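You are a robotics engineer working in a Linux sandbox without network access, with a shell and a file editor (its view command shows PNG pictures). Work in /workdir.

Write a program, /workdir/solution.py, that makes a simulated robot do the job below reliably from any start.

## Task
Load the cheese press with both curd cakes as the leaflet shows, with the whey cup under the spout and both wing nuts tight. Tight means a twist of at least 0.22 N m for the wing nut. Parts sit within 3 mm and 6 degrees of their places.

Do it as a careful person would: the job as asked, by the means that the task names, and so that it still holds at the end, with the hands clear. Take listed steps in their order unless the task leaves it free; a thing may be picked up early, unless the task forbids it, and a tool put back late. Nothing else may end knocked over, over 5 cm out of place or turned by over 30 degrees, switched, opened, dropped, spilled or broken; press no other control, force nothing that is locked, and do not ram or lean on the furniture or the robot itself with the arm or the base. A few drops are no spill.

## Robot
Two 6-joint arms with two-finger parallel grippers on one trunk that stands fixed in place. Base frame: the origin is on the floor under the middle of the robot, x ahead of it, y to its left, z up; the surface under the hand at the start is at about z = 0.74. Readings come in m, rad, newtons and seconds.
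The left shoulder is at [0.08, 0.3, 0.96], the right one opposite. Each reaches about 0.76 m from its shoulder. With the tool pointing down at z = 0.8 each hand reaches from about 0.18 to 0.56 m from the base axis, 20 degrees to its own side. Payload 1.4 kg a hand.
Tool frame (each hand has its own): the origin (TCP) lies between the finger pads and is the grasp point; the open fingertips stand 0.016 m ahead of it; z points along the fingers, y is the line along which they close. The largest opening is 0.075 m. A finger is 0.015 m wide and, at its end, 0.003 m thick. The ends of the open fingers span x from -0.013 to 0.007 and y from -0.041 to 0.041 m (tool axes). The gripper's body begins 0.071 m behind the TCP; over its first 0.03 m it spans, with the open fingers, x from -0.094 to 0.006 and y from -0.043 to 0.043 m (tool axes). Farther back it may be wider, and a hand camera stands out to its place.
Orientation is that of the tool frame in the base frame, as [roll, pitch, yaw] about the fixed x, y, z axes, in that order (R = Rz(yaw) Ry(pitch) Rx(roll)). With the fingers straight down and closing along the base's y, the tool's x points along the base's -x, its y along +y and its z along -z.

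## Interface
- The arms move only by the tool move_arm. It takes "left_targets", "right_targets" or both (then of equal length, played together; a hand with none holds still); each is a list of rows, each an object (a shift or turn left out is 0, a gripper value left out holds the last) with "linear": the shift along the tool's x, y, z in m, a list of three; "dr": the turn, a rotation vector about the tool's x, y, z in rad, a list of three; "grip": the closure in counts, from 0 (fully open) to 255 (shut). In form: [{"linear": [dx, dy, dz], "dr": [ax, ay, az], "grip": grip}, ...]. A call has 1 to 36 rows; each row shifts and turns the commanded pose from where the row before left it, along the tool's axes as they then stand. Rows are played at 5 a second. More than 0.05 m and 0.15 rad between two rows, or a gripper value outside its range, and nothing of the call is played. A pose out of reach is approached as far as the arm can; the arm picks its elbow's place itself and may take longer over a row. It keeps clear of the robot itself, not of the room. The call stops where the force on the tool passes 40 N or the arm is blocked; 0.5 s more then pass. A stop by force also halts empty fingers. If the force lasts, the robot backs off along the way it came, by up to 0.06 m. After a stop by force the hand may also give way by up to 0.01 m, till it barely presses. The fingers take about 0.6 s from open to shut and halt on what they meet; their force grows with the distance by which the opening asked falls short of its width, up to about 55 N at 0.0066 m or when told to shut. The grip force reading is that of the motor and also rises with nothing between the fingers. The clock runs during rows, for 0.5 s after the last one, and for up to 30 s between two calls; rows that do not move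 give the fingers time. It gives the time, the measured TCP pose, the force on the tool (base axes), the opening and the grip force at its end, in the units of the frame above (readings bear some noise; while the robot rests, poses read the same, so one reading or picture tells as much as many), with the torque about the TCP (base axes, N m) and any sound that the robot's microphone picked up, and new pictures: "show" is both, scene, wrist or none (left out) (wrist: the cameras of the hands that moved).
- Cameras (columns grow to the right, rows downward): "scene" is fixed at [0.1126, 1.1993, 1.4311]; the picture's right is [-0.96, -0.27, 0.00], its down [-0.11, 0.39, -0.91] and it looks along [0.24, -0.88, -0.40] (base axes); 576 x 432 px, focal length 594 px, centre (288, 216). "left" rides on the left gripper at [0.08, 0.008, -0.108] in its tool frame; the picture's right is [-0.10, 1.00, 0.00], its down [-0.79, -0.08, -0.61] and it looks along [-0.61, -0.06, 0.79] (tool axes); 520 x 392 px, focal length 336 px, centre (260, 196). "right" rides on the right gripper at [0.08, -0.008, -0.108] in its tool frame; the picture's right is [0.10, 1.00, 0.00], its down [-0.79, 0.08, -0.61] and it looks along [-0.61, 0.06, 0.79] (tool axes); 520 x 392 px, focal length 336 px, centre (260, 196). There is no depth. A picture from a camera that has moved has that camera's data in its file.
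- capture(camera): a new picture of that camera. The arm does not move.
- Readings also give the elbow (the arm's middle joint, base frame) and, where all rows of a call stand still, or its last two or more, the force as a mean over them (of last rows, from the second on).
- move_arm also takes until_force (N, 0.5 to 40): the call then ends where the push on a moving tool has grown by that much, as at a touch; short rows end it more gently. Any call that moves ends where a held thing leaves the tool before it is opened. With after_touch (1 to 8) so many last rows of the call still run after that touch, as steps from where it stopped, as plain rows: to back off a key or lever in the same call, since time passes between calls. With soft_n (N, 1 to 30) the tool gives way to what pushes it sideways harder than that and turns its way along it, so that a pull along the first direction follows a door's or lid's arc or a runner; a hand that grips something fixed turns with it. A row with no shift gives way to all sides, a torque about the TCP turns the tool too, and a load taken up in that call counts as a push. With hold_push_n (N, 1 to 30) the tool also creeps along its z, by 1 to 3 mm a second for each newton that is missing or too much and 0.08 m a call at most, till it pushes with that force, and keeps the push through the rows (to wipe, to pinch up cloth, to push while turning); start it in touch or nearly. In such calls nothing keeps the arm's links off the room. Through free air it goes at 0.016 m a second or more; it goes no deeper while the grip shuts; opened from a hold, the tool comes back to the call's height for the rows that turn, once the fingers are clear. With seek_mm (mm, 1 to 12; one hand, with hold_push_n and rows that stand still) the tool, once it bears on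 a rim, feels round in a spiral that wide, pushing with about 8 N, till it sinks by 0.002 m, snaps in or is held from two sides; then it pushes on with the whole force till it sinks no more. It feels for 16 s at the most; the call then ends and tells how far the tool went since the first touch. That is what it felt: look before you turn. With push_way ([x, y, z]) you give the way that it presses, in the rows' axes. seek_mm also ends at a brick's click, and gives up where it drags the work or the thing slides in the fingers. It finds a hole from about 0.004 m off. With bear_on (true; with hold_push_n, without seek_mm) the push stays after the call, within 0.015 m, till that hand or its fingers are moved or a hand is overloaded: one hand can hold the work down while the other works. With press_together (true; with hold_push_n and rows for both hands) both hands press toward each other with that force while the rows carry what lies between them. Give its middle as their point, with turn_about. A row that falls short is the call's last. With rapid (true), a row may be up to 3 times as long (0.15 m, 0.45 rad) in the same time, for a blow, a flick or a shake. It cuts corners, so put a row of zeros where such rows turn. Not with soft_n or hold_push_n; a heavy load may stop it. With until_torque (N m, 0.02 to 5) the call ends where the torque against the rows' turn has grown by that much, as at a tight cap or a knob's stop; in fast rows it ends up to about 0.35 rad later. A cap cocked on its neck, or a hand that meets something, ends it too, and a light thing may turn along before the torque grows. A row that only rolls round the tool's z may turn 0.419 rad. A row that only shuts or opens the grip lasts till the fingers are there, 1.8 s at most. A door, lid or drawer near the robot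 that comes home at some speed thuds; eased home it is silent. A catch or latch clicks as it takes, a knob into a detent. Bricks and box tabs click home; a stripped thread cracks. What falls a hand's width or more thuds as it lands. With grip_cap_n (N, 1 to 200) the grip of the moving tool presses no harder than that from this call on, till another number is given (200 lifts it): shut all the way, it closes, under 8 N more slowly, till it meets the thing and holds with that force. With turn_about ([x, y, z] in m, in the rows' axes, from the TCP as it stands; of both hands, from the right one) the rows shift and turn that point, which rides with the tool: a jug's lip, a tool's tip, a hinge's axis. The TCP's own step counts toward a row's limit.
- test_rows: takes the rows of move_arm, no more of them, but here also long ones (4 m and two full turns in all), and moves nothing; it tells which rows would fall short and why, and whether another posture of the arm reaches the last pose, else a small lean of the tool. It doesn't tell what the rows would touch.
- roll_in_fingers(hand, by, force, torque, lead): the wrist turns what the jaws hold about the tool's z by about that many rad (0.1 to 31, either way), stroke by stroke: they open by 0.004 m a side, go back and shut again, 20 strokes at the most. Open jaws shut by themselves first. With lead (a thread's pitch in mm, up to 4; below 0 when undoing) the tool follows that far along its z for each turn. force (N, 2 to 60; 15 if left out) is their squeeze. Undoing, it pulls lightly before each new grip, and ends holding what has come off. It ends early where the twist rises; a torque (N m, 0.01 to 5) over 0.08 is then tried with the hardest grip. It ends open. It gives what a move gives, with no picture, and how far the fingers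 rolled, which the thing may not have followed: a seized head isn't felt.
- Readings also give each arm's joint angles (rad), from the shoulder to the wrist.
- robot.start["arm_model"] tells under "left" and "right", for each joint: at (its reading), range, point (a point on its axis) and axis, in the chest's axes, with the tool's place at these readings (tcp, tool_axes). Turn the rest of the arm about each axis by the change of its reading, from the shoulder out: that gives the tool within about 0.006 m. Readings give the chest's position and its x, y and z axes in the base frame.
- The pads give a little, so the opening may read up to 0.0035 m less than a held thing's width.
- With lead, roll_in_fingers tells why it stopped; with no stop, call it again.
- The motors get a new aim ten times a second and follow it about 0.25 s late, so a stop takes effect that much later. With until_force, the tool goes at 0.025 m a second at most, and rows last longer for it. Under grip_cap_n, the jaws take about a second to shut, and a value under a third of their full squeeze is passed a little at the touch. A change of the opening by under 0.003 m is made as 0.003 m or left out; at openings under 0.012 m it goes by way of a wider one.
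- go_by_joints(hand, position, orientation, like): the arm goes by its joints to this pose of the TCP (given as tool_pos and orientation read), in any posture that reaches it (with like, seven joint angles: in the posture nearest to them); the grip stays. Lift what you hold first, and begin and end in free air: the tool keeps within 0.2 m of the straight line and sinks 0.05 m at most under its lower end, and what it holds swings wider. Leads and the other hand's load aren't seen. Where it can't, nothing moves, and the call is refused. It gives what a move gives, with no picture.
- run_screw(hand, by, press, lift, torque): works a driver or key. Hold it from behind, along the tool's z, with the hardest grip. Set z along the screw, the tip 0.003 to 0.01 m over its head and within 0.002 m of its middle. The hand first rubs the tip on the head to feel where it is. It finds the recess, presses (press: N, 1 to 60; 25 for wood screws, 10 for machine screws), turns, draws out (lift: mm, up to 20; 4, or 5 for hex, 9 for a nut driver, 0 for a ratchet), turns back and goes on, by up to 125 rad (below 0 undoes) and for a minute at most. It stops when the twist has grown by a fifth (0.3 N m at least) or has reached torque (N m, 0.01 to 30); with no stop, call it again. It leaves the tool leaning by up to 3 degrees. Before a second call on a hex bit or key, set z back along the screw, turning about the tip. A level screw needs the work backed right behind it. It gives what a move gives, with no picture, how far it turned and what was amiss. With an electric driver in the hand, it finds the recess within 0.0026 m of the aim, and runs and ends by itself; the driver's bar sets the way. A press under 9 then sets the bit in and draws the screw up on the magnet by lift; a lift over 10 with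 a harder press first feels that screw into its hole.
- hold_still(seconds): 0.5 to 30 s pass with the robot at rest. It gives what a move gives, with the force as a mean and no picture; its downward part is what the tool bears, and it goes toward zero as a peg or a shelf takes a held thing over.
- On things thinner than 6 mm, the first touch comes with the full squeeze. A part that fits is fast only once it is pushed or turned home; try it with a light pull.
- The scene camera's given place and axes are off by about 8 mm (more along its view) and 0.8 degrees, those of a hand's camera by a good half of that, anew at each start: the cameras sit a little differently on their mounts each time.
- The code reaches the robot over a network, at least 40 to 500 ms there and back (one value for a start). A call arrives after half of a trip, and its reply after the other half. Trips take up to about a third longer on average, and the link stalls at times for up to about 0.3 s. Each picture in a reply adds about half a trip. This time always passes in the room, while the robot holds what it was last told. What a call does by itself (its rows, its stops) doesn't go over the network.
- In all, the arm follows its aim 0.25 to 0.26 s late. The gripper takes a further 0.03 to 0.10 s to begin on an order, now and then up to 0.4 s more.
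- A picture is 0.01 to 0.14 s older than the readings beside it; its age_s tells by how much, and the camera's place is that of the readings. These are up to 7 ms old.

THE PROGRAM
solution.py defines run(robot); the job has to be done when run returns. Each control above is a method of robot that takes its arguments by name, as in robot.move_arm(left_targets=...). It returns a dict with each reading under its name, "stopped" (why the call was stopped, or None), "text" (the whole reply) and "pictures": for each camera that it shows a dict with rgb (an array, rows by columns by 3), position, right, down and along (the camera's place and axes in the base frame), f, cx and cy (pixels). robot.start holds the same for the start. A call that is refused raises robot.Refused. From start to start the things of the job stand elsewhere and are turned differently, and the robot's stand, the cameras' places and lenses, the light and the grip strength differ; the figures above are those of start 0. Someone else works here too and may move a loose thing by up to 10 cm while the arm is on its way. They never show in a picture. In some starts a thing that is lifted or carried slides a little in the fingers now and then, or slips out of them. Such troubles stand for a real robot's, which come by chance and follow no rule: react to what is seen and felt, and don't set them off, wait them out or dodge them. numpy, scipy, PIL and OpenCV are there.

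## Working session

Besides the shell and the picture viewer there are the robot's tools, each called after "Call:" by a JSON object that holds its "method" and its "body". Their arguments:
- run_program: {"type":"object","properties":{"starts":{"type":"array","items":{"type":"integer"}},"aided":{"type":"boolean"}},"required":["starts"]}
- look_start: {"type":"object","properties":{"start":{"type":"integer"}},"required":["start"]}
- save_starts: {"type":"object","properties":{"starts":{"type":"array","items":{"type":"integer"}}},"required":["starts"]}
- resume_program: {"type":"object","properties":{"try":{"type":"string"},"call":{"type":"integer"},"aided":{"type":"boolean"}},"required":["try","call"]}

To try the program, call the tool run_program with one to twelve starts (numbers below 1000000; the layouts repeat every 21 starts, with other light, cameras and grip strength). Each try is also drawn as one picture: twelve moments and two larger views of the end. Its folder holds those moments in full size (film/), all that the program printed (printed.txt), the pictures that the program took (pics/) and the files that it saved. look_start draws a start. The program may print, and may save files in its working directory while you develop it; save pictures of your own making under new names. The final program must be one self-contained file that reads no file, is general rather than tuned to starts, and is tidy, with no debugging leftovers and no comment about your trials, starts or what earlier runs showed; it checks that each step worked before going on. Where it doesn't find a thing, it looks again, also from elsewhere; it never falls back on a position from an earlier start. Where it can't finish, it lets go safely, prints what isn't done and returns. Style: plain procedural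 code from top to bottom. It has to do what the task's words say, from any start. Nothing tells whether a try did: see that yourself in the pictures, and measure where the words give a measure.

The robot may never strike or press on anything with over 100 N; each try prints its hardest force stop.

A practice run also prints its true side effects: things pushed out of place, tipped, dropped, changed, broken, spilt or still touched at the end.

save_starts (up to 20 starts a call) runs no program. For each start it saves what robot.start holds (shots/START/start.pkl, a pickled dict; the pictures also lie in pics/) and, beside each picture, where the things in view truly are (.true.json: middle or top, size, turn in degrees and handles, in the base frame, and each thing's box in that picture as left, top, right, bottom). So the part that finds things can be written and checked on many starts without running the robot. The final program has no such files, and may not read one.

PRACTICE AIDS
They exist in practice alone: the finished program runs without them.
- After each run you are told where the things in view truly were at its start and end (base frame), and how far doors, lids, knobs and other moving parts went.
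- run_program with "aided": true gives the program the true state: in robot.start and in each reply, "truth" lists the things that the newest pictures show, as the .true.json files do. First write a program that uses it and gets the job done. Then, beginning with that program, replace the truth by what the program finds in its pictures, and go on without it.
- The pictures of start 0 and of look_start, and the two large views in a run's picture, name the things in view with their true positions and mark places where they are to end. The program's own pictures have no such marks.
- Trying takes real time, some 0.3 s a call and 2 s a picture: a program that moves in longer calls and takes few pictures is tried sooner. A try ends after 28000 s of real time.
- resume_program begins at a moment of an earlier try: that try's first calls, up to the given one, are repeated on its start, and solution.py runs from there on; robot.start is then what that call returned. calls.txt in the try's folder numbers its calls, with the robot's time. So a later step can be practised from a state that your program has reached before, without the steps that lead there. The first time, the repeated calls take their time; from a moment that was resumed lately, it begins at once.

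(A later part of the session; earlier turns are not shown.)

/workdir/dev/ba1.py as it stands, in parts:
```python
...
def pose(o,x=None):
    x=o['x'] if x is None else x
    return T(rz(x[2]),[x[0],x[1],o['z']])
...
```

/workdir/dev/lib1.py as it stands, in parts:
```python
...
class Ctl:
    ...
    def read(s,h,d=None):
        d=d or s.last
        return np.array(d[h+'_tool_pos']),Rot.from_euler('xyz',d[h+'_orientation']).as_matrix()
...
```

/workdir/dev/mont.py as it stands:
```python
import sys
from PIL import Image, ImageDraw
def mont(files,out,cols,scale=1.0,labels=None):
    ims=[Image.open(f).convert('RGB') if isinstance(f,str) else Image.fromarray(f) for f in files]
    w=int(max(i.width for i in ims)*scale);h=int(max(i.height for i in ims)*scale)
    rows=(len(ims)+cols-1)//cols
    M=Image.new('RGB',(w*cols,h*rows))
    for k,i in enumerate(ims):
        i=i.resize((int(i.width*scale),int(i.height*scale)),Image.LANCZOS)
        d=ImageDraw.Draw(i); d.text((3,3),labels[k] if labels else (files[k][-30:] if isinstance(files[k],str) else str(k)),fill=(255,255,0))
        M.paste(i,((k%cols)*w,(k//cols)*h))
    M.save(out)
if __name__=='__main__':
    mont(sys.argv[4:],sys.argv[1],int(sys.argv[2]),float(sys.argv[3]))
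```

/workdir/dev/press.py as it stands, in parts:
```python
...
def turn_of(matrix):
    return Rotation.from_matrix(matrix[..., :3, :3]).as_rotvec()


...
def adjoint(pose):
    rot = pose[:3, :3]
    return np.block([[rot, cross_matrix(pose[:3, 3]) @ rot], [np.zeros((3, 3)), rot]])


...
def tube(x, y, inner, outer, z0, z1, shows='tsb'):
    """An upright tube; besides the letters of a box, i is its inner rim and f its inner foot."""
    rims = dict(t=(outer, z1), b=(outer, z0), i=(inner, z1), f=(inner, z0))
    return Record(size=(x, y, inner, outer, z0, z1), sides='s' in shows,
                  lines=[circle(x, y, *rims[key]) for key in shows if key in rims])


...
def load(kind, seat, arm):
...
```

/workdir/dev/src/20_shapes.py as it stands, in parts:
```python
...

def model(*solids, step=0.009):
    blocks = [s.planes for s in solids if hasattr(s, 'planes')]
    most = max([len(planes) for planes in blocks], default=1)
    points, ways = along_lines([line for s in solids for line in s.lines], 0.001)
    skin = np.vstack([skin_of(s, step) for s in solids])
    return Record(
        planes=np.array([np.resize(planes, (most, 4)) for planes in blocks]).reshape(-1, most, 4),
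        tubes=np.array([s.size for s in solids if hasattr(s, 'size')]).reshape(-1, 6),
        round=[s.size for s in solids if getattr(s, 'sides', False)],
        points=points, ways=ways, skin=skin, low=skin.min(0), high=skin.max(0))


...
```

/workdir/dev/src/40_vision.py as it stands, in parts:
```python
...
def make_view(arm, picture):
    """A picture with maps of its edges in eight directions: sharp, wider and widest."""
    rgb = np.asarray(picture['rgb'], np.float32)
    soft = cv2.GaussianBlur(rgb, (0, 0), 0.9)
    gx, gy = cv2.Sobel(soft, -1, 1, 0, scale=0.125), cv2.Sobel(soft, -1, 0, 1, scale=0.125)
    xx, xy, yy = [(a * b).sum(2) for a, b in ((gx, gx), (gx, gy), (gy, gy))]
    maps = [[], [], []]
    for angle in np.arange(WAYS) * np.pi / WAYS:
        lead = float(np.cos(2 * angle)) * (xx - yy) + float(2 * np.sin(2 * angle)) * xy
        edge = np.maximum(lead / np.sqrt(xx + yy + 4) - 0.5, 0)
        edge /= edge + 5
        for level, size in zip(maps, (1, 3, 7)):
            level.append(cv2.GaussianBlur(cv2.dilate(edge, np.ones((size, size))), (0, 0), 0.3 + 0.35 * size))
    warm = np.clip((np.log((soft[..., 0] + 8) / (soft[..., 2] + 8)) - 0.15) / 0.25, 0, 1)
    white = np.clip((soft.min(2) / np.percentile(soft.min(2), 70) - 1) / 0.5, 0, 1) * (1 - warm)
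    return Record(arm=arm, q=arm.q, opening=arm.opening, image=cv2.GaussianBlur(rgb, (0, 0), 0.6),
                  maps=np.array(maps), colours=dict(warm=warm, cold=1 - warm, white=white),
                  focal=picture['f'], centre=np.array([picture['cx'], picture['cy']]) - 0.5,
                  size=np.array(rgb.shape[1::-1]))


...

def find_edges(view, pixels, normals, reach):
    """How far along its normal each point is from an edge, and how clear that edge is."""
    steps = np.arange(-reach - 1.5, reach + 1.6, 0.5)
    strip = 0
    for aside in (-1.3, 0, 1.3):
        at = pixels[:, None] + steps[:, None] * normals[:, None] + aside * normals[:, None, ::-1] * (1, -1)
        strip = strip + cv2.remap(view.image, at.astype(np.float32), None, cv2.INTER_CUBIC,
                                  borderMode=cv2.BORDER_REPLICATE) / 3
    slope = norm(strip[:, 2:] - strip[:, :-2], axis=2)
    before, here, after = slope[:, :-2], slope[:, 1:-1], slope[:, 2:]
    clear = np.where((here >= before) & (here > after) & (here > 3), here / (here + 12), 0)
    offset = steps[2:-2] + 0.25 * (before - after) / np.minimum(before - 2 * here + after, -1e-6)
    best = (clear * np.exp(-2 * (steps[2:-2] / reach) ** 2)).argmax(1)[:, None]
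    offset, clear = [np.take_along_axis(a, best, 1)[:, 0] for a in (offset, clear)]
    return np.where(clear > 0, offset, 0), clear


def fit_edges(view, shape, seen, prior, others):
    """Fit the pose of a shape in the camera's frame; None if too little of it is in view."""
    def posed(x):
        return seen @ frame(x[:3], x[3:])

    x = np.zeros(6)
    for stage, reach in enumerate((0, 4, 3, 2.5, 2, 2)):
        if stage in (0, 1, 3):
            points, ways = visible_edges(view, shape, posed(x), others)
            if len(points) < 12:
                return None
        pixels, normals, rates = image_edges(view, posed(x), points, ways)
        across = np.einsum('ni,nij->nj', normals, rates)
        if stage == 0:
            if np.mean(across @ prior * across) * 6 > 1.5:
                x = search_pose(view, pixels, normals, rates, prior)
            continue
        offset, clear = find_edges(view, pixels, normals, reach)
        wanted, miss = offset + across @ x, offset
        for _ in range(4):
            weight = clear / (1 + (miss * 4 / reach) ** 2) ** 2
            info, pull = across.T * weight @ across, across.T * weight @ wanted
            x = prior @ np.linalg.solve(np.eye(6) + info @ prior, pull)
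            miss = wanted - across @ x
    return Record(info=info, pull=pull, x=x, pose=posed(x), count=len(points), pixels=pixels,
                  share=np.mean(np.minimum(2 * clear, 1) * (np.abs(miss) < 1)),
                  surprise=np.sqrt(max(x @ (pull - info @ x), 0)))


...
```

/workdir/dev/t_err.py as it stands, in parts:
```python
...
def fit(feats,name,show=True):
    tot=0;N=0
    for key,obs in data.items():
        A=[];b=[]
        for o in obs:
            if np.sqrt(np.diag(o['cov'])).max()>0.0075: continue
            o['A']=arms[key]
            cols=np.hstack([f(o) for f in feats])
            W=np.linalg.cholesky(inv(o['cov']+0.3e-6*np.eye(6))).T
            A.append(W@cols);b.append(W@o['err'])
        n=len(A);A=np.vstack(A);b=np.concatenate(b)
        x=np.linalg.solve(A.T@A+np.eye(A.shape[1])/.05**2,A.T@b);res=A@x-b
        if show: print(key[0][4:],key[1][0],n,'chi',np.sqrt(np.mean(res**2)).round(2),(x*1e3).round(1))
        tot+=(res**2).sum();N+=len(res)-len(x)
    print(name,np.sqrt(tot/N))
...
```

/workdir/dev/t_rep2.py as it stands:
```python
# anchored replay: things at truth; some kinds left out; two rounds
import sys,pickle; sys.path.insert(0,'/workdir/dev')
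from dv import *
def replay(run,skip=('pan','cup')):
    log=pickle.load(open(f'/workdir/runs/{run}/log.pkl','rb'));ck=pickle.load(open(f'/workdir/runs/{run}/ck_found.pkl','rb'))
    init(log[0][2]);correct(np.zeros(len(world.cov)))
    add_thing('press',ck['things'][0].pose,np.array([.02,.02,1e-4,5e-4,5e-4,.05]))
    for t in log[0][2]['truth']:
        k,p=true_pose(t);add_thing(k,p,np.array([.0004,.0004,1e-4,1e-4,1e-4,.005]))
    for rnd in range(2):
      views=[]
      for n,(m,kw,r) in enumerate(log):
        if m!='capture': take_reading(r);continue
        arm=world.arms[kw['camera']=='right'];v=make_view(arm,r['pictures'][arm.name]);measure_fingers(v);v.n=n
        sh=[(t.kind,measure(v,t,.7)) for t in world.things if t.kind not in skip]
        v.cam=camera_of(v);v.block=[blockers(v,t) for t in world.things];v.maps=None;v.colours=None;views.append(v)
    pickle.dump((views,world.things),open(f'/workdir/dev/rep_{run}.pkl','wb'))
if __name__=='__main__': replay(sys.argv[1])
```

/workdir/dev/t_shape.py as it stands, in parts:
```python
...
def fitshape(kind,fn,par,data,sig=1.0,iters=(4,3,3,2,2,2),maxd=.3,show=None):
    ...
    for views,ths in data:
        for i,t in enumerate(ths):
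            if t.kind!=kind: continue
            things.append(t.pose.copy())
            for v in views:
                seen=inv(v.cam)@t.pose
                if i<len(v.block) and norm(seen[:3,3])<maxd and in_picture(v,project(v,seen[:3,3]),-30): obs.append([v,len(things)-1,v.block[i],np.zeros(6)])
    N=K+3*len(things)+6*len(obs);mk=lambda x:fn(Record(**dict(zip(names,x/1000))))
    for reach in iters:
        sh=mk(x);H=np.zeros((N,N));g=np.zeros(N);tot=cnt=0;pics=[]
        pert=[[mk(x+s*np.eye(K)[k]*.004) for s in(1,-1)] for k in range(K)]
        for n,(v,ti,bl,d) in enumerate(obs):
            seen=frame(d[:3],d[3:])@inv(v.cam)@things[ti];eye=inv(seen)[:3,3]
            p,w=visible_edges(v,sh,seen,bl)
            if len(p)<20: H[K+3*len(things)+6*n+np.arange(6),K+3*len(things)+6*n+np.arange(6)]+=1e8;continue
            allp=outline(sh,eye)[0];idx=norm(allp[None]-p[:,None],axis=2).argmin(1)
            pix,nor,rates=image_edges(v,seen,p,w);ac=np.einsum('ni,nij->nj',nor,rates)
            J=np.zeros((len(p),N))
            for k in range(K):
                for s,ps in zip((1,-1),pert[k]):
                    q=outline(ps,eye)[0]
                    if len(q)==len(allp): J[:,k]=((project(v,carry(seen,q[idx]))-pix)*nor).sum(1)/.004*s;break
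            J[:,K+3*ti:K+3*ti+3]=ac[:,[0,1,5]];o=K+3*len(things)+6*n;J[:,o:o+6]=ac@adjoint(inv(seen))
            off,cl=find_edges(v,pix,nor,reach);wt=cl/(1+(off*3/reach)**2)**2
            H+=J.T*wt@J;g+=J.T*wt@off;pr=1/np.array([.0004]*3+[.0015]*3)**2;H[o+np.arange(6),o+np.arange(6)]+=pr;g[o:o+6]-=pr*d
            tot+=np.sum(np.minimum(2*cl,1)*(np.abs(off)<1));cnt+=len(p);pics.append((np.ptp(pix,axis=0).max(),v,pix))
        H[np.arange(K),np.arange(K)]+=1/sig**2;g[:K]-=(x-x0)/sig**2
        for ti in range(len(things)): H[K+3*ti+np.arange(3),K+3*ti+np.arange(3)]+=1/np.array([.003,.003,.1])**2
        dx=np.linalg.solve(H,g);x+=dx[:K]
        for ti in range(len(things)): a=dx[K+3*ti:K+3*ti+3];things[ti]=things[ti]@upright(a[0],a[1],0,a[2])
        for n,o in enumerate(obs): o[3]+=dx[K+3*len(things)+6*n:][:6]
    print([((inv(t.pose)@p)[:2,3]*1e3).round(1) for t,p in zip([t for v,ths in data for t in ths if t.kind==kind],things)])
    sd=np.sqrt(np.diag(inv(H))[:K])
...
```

View /workdir/dev/m.png

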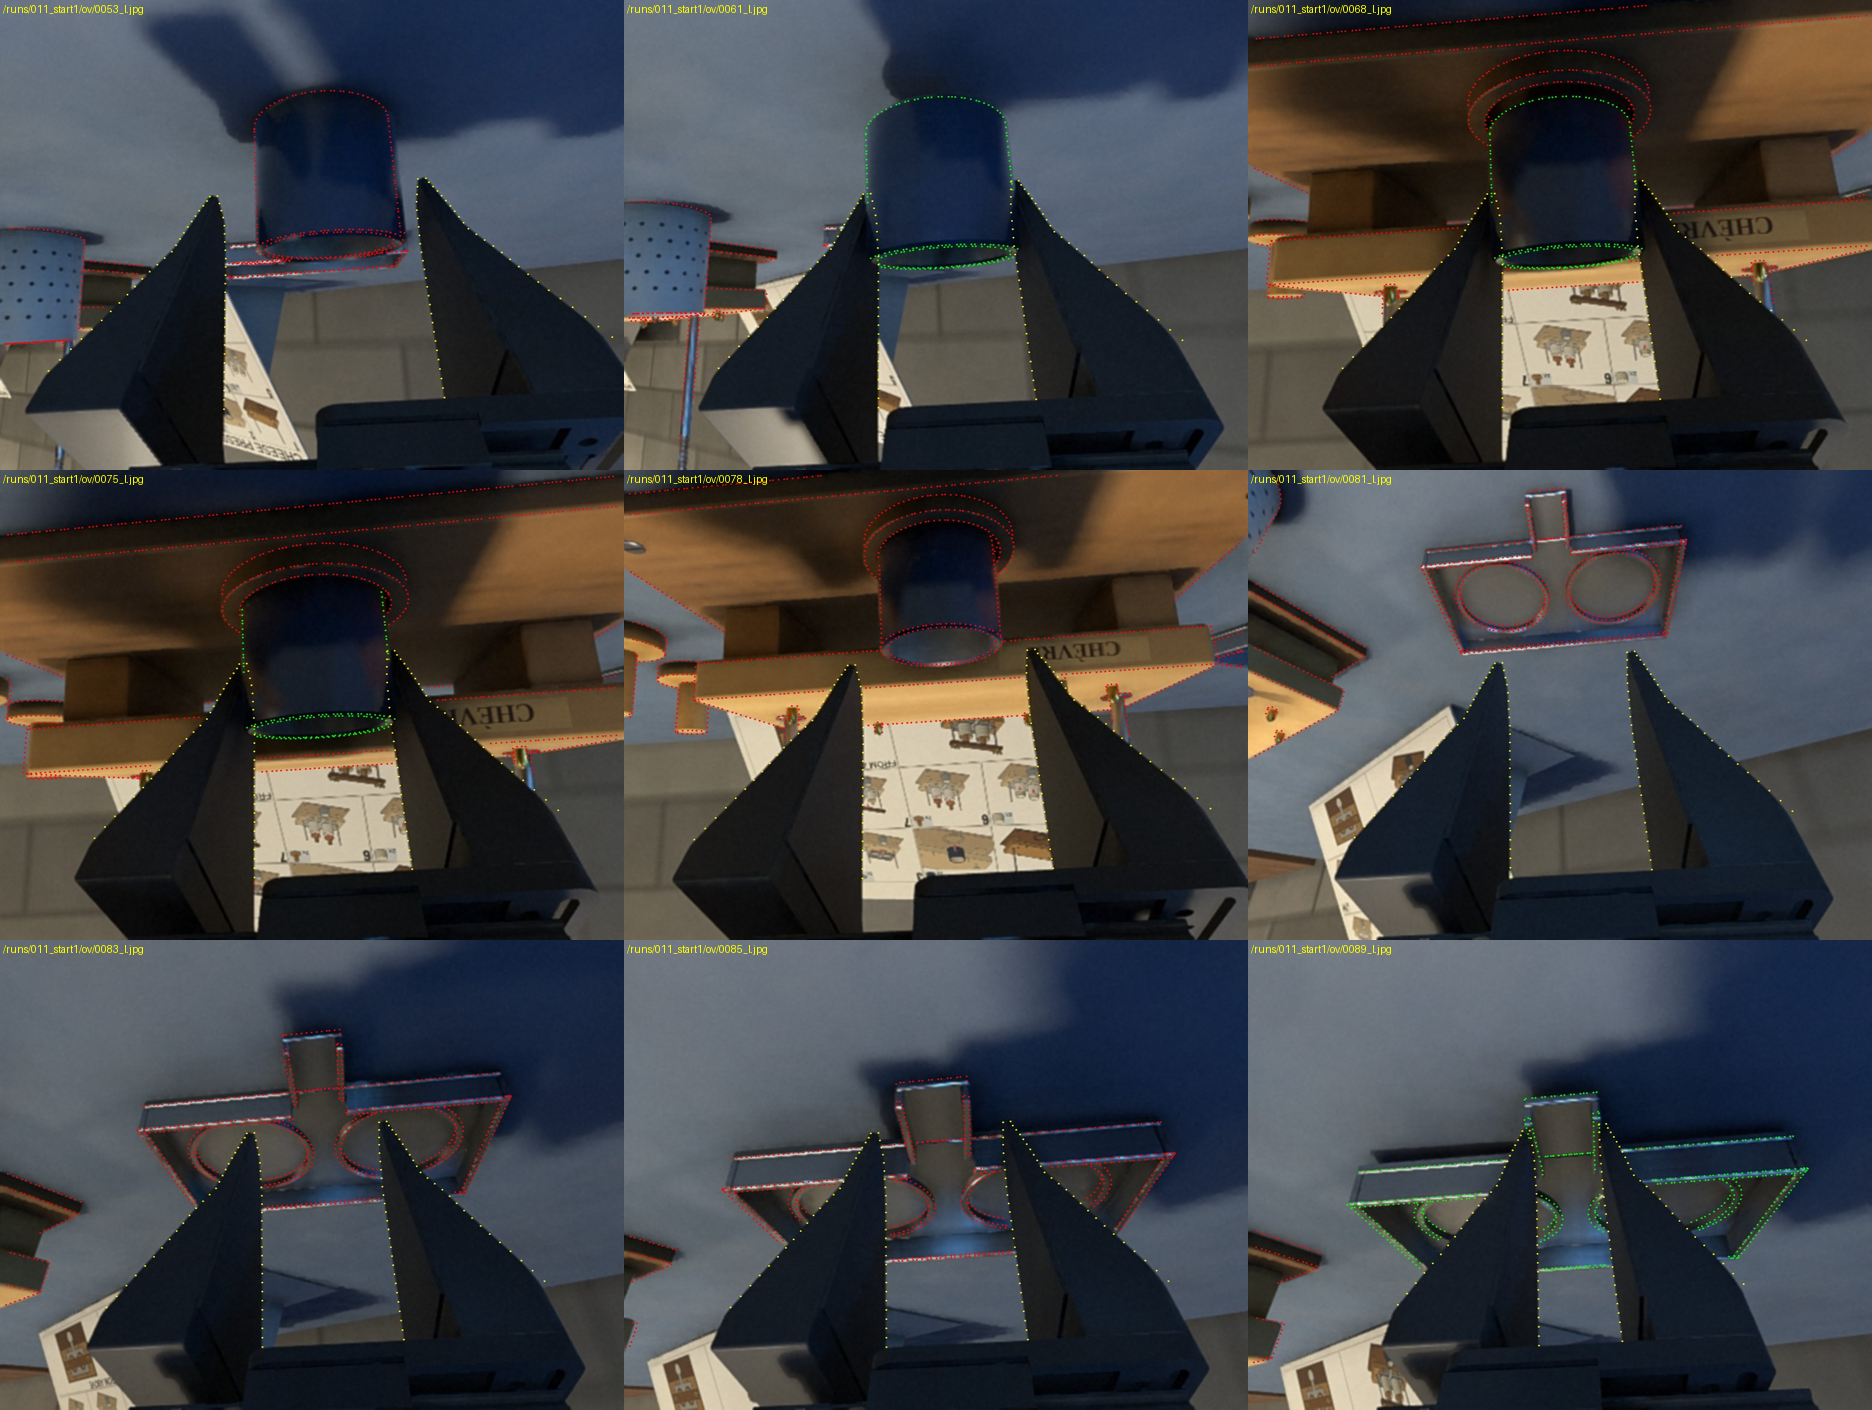

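```bash
cd /workdir/dev; cat > t_z.py <<'EOF'
import sys,pickle; sys.path.insert(0,'/workdir/dev')
from dv import *
log=pickle.load(open('/workdir/runs/011_start1/log.pkl','rb'))
for t in log[0][2]['truth']: print({k:v for k,v in t.items() if k not in('box',)})
ims=[]
for n,b in((81,(130,5,380,160)),(83,(100,40,440,240)),(85,(70,90,470,290)),(89,(70,110,480,290))):
    im=log[n][2]['pictures']['left']['rgb'][b[1]:b[3],b[0]:b[2]].astype(np.float32)
    im=255*(im/np.percentile(im,99.7)).clip(0,1)**.75
    s=950/im.shape[1];ims.append(cv2.resize(im,None,fx=s,fy=s,interpolation=cv2.INTER_CUBIC).clip(0,255).astype(np.uint8)[::-1,::-1].copy())
mont(ims,'m.png',2)
EOF
python t_z.py; cat t_shape3.py | head -30
```

```text
{'name': 'whey pan', 'centre': [0.627, 0.311, 0.749], 'size': [0.166, 0.12, 0.018], 'yaw': -119.0, 'tilt': 0, 'foot_top_z': [0.74, 0.758]}
{'name': 'cheese mould', 'centre': [0.36, 0.304, 0.775], 'size': [0.059, 0.059, 0.07], 'yaw': -90.0, 'tilt': 0, 'foot_top_z': [0.74, 0.81]}
{'name': 'curd cake', 'centre': [0.361, -0.185, 0.774], 'size': [0.051, 0.051, 0.045], 'yaw': -66.0, 'tilt': 0, 'foot_top_z': [0.752, 0.797]}
{'name': 'wooden follower', 'centre': [0.617, -0.219, 0.767], 'size': [0.052, 0.052, 0.054], 'yaw': -102.0, 'tilt': 0, 'foot_top_z': [0.74, 0.794]}
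{'name': 'cheese mould', 'centre': [0.464, 0.199, 0.775], 'size': [0.059, 0.059, 0.07], 'yaw': -83.0, 'tilt': 0, 'foot_top_z': [0.74, 0.81]}
{'name': 'curd cake', 'centre': [0.395, -0.262, 0.774], 'size': [0.051, 0.051, 0.045], 'yaw': -66.0, 'tilt': 0, 'foot_top_z': [0.752, 0.797]}
{'name': 'wooden follower', 'centre': [0.529, -0.211, 0.767], 'size': [0.052, 0.052, 0.054], 'yaw': -83.0, 'tilt': 0, 'foot_top_z': [0.74, 0.794]}
{'name': 'pressure bar', 'centre': [0.546, -0.385, 0.748], 'size': [0.24, 0.032, 0.016], 'yaw': 10.0, 'tilt': 0, 'foot_top_z': [0.74, 0.756]}
{'name': 'whey cup', 'centre': [0.457, 0.439, 0.762], 'size': [0.049, 0.049, 0.044], 'yaw': -113.0, 'tilt': 0, 'foot_top_z': [0.74, 0.784]}
{'name': 'wing nut', 'centre': [0.314, -0.457, 0.751], 'size': [0.044, 0.018, 0.022], 'yaw': -97.0, 'tilt': 0, 'foot_top_z': [0.74, 0.762]}
{'name': 'wing nut', 'centre': [0.489, -0.465, 0.751], 'size': [0.044, 0.018, 0.022], 'yaw': -101.0, 'tilt': 0, 'foot_top_z': [0.74, 0.762]}
{'name': 'curd board', 'centre': [0.378, -0.224, 0.746], 'size': [0.17, 0.09, 0.012], 'yaw': -66.0, 'tilt': 0, 'foot_top_z': [0.74, 0.752]}
from t_shape import *
data=load(['010_start1','010_start2','010_start14']);ims=[]
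def pan(p): 
  h=.018
  return model(
    box(-p.x, p.x, -p.y, p.y, 0, p.f, 't'),
    box(p.x-p.t, p.x, -p.y, p.y, p.f, h, 't'),
    box(-p.sx, -p.x, -p.sy, p.sy, .002, p.f, 't'),
    *[box(-p.x, p.x, s * (p.y-p.t), s * p.y, p.f, h, 't') for s in SIDES],
    *[box(-p.x, -p.x+p.t, s * p.gy, s * p.y, p.f, h, 't') for s in SIDES],
    *[box(-p.sx, -p.x, s * (p.sy-p.t), s * p.sy, p.f, p.sh, 't') for s in SIDES],
    *[tube(0, s * .04, p.ri, p.ro, p.f, p.rh, 'tif') for s in SIDES])
for v,ths in data:
    for t in ths:
        if t.kind=='pan': t.pose=shifted(t.pose,(-.002,0,0))
ims+=fitshape('pan',pan,dict(x=43.2,y=82.8,t=1.5,sx=74.5,sy=11.2,sh=12.3,f=4,ri=31.5,ro=34,rh=8,gy=12),data,show=4,maxd=.35,iters=eval(sys.argv[1]))
mont([cv2.resize(i,None,fx=930/i.shape[1],fy=930/i.shape[1]) for i in ims],'/workdir/dev/m.png',2)
```

View /workdir/dev/m.png

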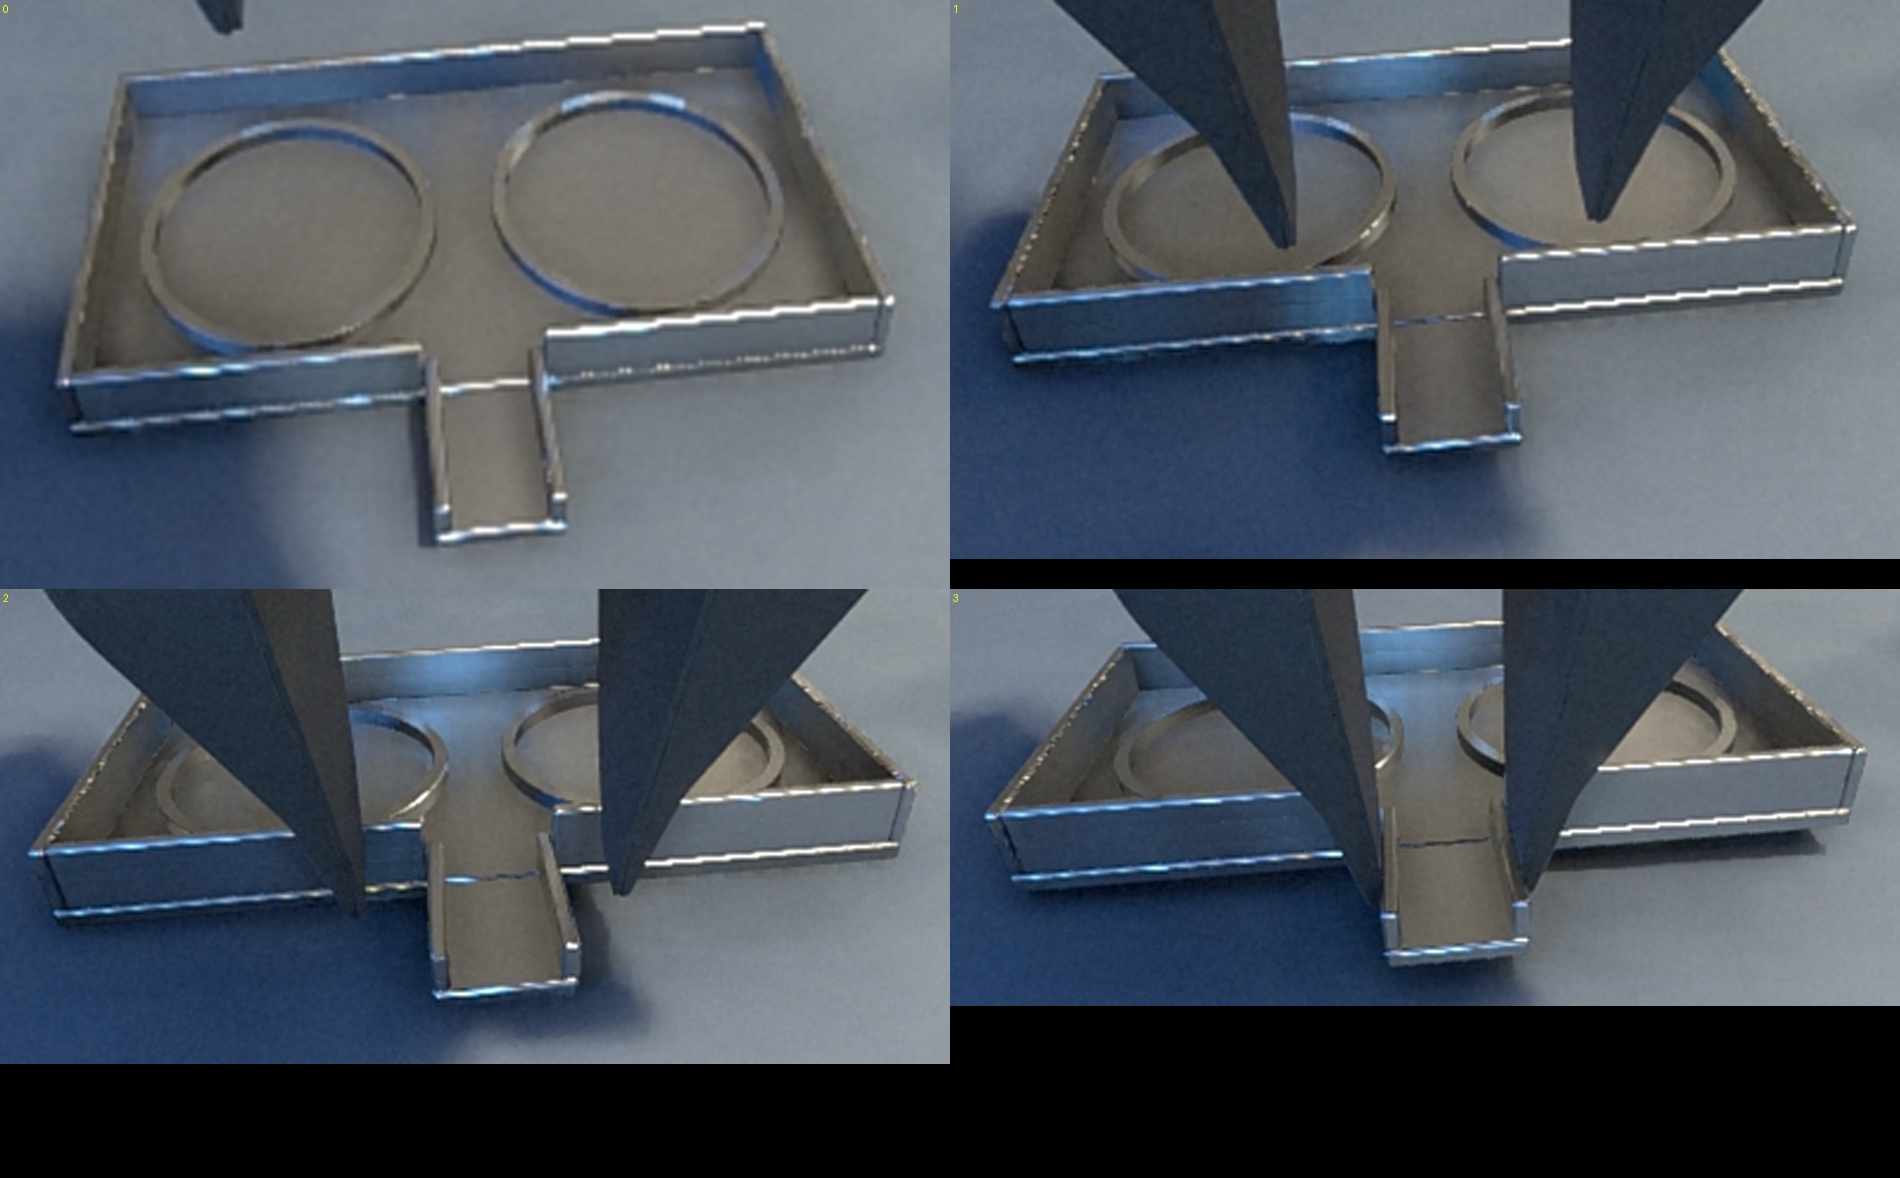

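```bash
cd /workdir/dev; python - <<'EOF'
import re
s=open('src/40_vision.py').read()
a=s.index('def find_edges');b=s.index('def fit_edges')
s=s[:a]+'''def find_edges(view, pixels, normals, reach, gleam):
    """How far along its normal each point is from an edge, and how clear that edge is.
    On gleaming parts, thin bright lines count as edges too."""
    steps = np.arange(-reach - 2, reach + 2.1, 0.5)
    strip = 0
    for aside in (-1.3, 0, 1.3):
        at = pixels[:, None] + steps[:, None] * normals[:, None] + aside * normals[:, None, ::-1] * (1, -1)
        strip = strip + cv2.remap(view.image, at.astype(np.float32), None, cv2.INTER_CUBIC,
                                  borderMode=cv2.BORDER_REPLICATE) / 3
    ridge = np.maximum(2 * strip[:, 2:-2] - strip[:, 4:] - strip[:, :-4], 0)
    slope = np.hypot(norm(strip[:, 3:-1] - strip[:, 1:-3], axis=2), gleam * norm(ridge, axis=2))
    slope *= 140 / (45 + strip.mean((1, 2)))[:, None]
    before, here, after = slope[:, :-2], slope[:, 1:-1], slope[:, 2:]
    clear = np.where((here >= before) & (here > after) & (here > 3), here / (here + 12), 0)
    offset = steps[3:-3] + 0.25 * (before - after) / np.minimum(before - 2 * here + after, -1e-6)
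    best = (clear * np.exp(-2 * (steps[3:-3] / reach) ** 2)).argmax(1)[:, None]
    offset, clear = [np.take_along_axis(a, best, 1)[:, 0] for a in (offset, clear)]
    return np.where(clear > 0, offset, 0), clear


'''+s[b:]
s=s.replace("find_edges(view, pixels, normals, reach)\n","find_edges(view, pixels, normals, reach, shape.gleam)\n")
s=s.replace('''    soft = cv2.GaussianBlur(rgb, (0, 0), 0.9)
    gx, gy = cv2.Sobel(soft, -1, 1, 0, scale=0.125), cv2.Sobel(soft, -1, 0, 1, scale=0.125)
''','''    soft = cv2.GaussianBlur(rgb, (0, 0), 0.9)
    gain = 17.5 / (45 + cv2.blur(rgb.mean(2), (7, 7)))[..., None]
    gx, gy = gain * cv2.Sobel(soft, -1, 1, 0), gain * cv2.Sobel(soft, -1, 0, 1)
''')
open('src/40_vision.py','w').write(s)
s=open('src/20_shapes.py').read()
s=s.replace("def model(*solids, step=0.009):","def model(*solids, step=0.009, gleam=0.0):").replace("low=skin.min(0), high=skin.max(0))","low=skin.min(0), high=skin.max(0), gleam=gleam)")
open('src/20_shapes.py','w').write(s)
s=open('t_shape.py').read().replace("find_edges(v,pix,nor,reach)","find_edges(v,pix,nor,reach,sh.gleam)");open('t_shape.py','w').write(s)
s=open('t_rep2.py').read().replace("enumerate(log):","enumerate(log[:88] if '011' in run else log):");open('t_rep2.py','w').write(s)
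EOF
sh build.sh; (python t_rep2.py 011_start1; python t_rep2.py 011_start0; python t_rep2.py 010_start1) & (python t_rep2.py 010_start2; python t_rep2.py 010_start14); wait; ls -la rep_*
```

```text
-rw-r--r-- 1 agent agent 105332163 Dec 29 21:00 rep_010_start1.pkl
-rw-r--r-- 1 agent agent 105332163 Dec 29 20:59 rep_010_start14.pkl
-rw-r--r-- 1 agent agent 105332163 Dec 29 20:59 rep_010_start2.pkl
-rw-r--r-- 1 agent agent  60513273 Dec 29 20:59 rep_011_start0.pkl
-rw-r--r-- 1 agent agent  85412709 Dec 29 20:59 rep_011_start1.pkl
```

```bash
cd /workdir/dev; cat > t_shape3.py <<'EOF'
from t_shape import *
data=load(['010_start1','010_start2','010_start14','011_start1','011_start0']);ims=[]
G=float(sys.argv[1])
def pan(p): 
  h=p.h
  return model(
    box(-p.x, p.x, -p.y, p.y, 0, p.f, 't'),
    box(p.x-p.t, p.x, -p.y, p.y, p.f, h, 't'),
    box(-p.sx, -p.x, -p.sy, p.sy, .002, p.sf, 't'),
    *[box(-p.x, p.x, s * (p.y-p.t), s * p.y, p.f, h, 't') for s in SIDES],
    *[box(-p.x, -p.x+p.t, s * p.gy, s * p.y, p.f, h, 't') for s in SIDES],
    *[box(-p.sx, -p.x, s * (p.sy-p.st), s * p.sy, p.sf, p.sh, 't') for s in SIDES],
    *[tube(0, s * p.my, p.ri, p.ro, p.f, p.rh, 'tif') for s in SIDES],gleam=G)
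ims+=fitshape('pan',pan,dict(x=43.5,y=82.8,t=2.5,h=18,sx=75.5,sy=11.5,st=2.5,sf=4,sh=12.3,f=4,ri=31,ro=34,rh=8,gy=12,my=40),data,show=4,maxd=.35,iters=(5,4,4,3,3,3,2,2,2))
mont([cv2.resize(i,None,fx=930/i.shape[1],fy=930/i.shape[1]) for i in ims],'/workdir/dev/m.png',2)
EOF
python t_shape3.py 0; python t_shape3.py 0.8
```

```text
[array([-1.4,  0.4]), array([-0.6,  1.4]), array([-0.2,  0.8]), array([-0.2, -0.1]), array([0.1, 0.8])]
pan 18 share 0.84 x=43.67(0.09) y=82.60(0.14) t=2.34(0.06) h=17.70(0.21) sx=75.23(0.17) sy=11.56(0.06) st=2.10(0.08) sf=3.83(0.24) sh=11.95(0.23) f=3.75(0.23) ri=30.55(0.06) ro=33.54(0.07) rh=7.82(0.22) gy=12.39(0.27) my=39.96(0.07)
[array([-1.4,  0.7]), array([-1. ,  1.2]), array([-0.4,  0.9]), array([-0.9,  0.1]), array([0.1, 0.9])]
pan 18 share 0.75 x=43.83(0.09) y=82.33(0.15) t=1.70(0.06) h=17.22(0.21) sx=74.49(0.18) sy=11.57(0.06) st=2.04(0.08) sf=3.67(0.24) sh=11.87(0.23) f=3.33(0.23) ri=31.12(0.08) ro=33.16(0.07) rh=7.70(0.23) gy=12.44(0.27) my=39.97(0.08)
```

View /workdir/dev/m.png

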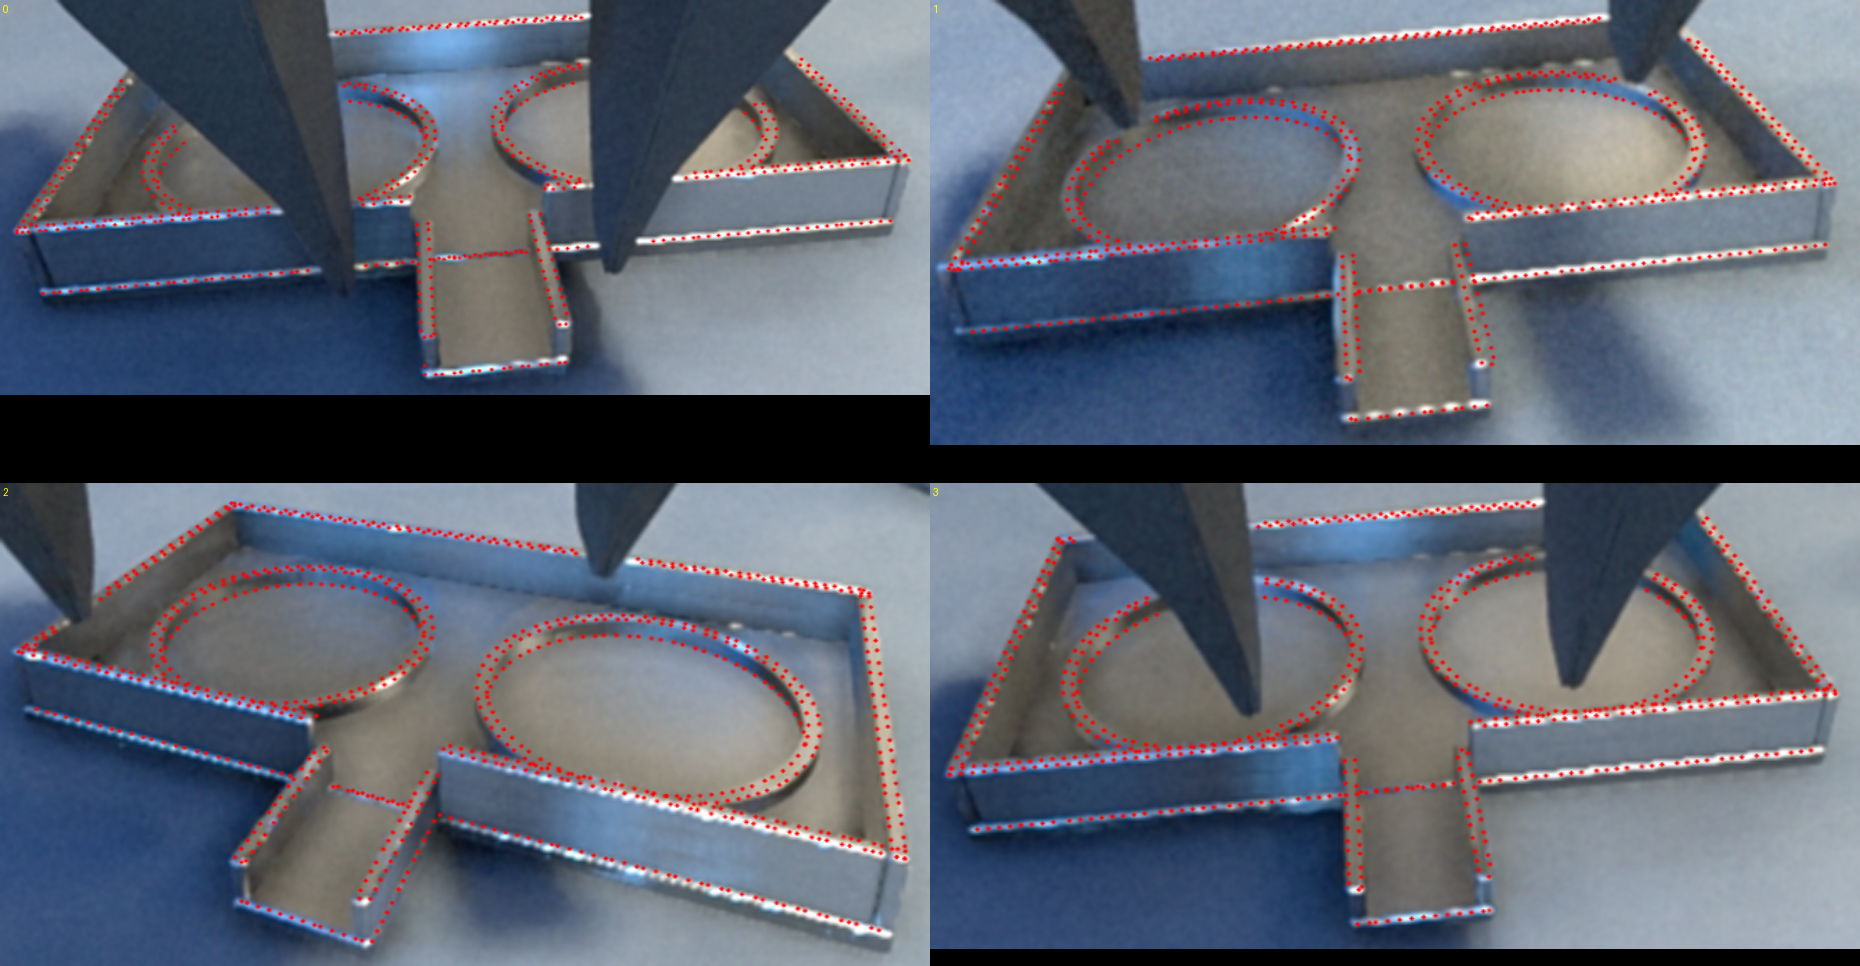

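```bash
cd /workdir/dev; python t_shape3.py 0.55; cat > t_shape4.py <<'EOF'
from t_shape import *
data=load(['010_start1','010_start2','010_start14','011_start0']);ims=[]
d=load(['011_start1'])[0];data.append(([v for v in d[0] if v.n<59],d[1]))
for G in(0,.55):
  ims+=fitshape('cup',lambda p:model(tube(0,0,p.ri,p.ro,0,p.h2,'sb'),tube(0,0,p.ri,p.rt,p.h2,p.h,'ti'),tube(0,0,0,p.ri,0,.002,''),gleam=G),dict(ri=21.7,ro=24.1,rt=24.4,h2=43,h=44),data,show=4,iters=(5,4,4,3,3,2,2,2))
mont([cv2.resize(i,None,fx=460/i.shape[1],fy=460/i.shape[1]) for i in ims],'/workdir/dev/m.png',4)
EOF
python t_shape4.py
```

```text
[array([-1.6,  0.5]), array([-0.8,  1.4]), array([-0.6,  0.8]), array([-0.7, -0. ]), array([0.3, 0.6])]
pan 18 share 0.78 x=43.54(0.09) y=82.50(0.15) t=2.02(0.06) h=17.37(0.21) sx=74.89(0.18) sy=11.59(0.06) st=2.12(0.08) sf=3.68(0.24) sh=11.90(0.23) f=3.68(0.23) ri=30.63(0.07) ro=33.41(0.07) rh=7.85(0.22) gy=12.36(0.27) my=39.93(0.08)
[array([-1. ,  0.1]), array([-0.8, -0.3]), array([-1.1, -0.1]), array([-0.1,  1. ]), array([-0.8,  0.4])]
cup 20 share 0.79 ri=21.59(0.04) ro=24.04(0.05) rt=24.47(0.04) h2=43.00(1.00) h=43.97(0.10)
[array([-1. ,  0.2]), array([-0.8, -0.3]), array([-1.2, -0. ]), array([0. , 0.9]), array([-0.8,  0.5])]
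cup 20 share 0.78 ri=21.55(0.04) ro=24.09(0.05) rt=24.49(0.04) h2=43.00(1.00) h=43.95(0.10)
```

View /workdir/dev/m.png

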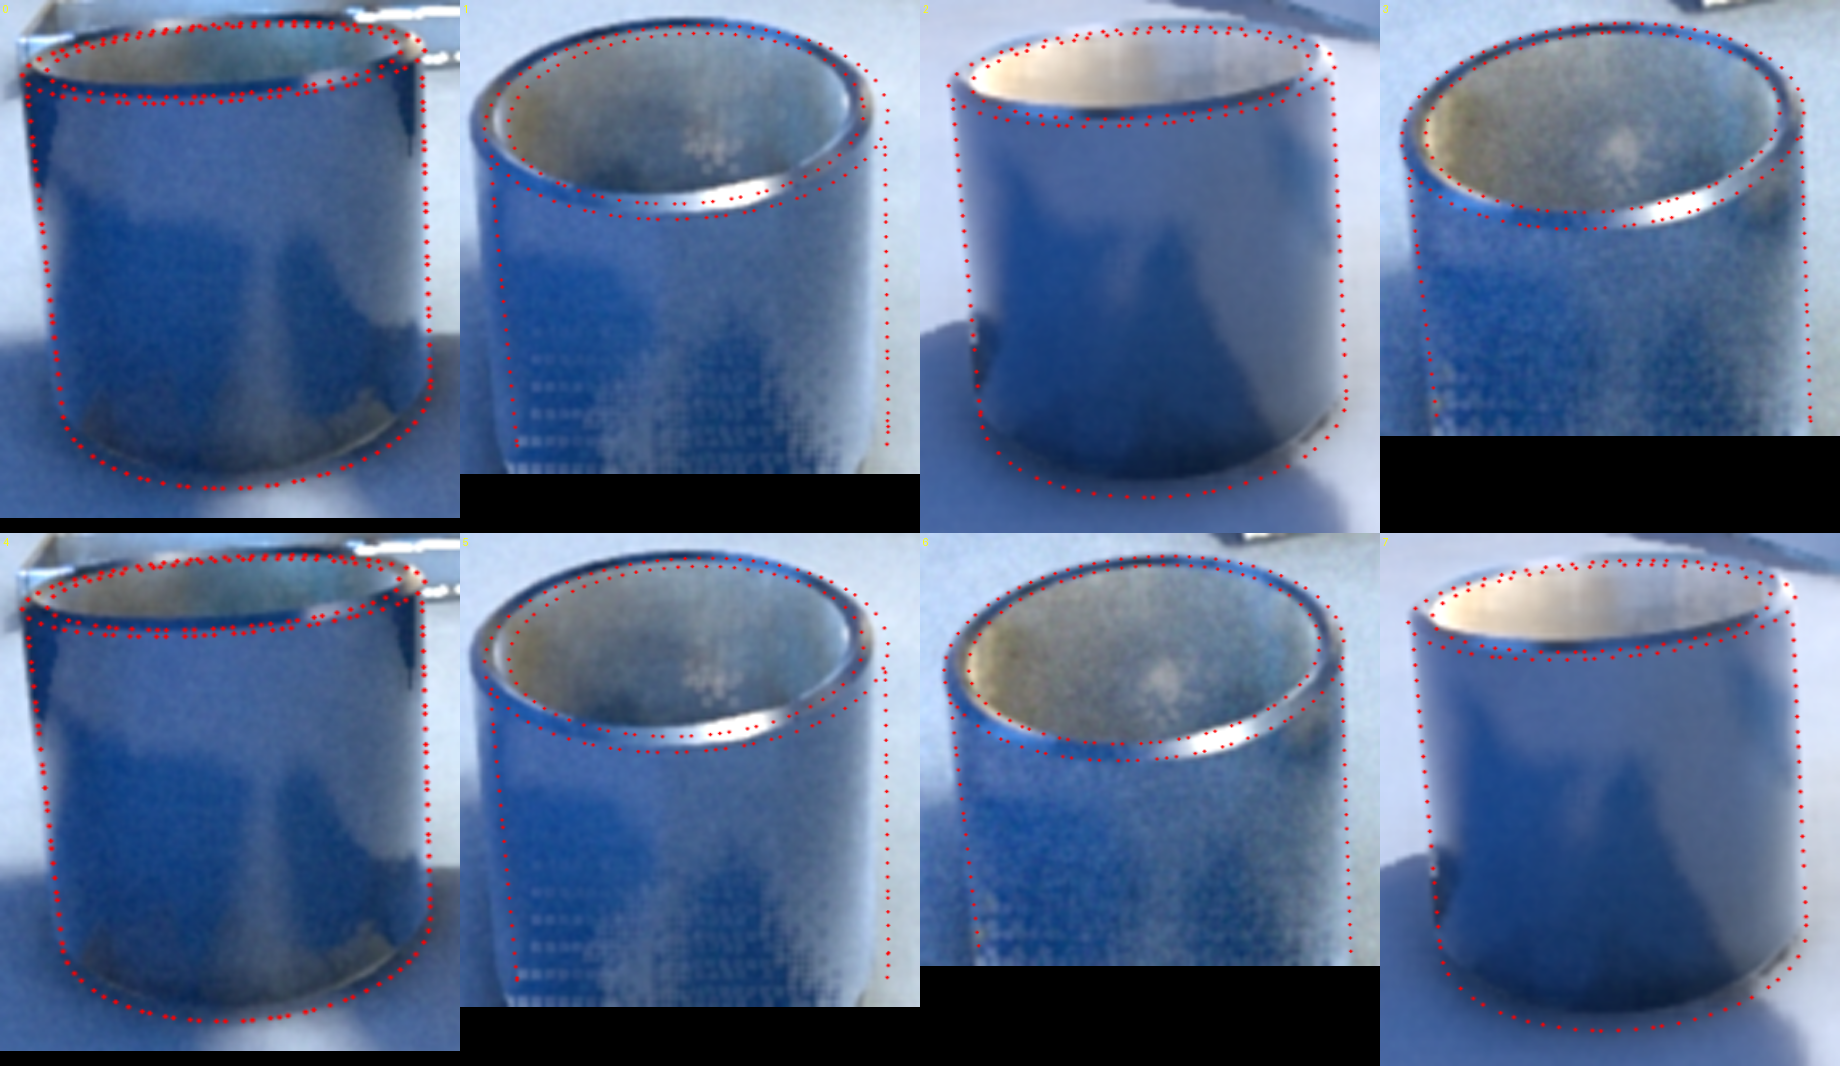

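```bash
cd /workdir/dev; python - <<'EOF'
s=open('t_shape.py').read()
s=s.replace("    for reach in iters:\n","""    for o in obs:
        seen=inv(o[0].cam)@things[o[1]];A=adjoint(inv(seen))*np.array([.001]*3+[.004]*3)
        v=o[0];v.maps=make_view(v.arm,dict(rgb=v.image,f=1,cx=1,cy=1)).maps
        f=fit_edges(v,mk(x),seen,A@A.T,o[2]);v.maps=None
        if f: D=f.pose@inv(seen);o[3]=np.r_[D[:3,3],turn_of(D)]
    for reach in iters:
""",1).replace("np.array([.0004]*3+[.0015]*3)**2","np.array([.0007]*3+[.003]*3)**2")
open('t_shape.py','w').write(s)
EOF
cat > t_shape4.py <<'EOF'
from t_shape import *
data=load(['010_start1','010_start2','010_start14','011_start0']);ims=[]
d=load(['011_start1'])[0];data.append(([v for v in d[0] if v.n<59],d[1]))
for G in(0,):
  ims+=fitshape('cup',lambda p:model(tube(0,0,p.ri,p.ro,p.h1,p.h2,'sb'),tube(0,0,p.ri,p.rt,p.h2,p.h,'ti'),tube(0,0,0,p.ri,0,.002,''),gleam=G),dict(ri=21.7,ro=24.1,rt=24.4,h1=1.5,h2=43,h=44),data,show=8,iters=(4,3,3,2,2,2))
mont([cv2.resize(i,None,fx=460/i.shape[1],fy=460/i.shape[1]) for i in ims],'/workdir/dev/m.png',4)
EOF
python t_shape4.py
```

```text
[array([-1.5,  0.1]), array([-0.8, -0.2]), array([-1.3,  0.1]), array([-0.3,  2.2]), array([-0.8,  1. ])]
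cup 20 share 0.88 ri=21.55(0.06) ro=24.39(0.07) rt=24.54(0.07) h1=1.51(0.36) h2=43.00(1.00) h=44.04(0.26)
```

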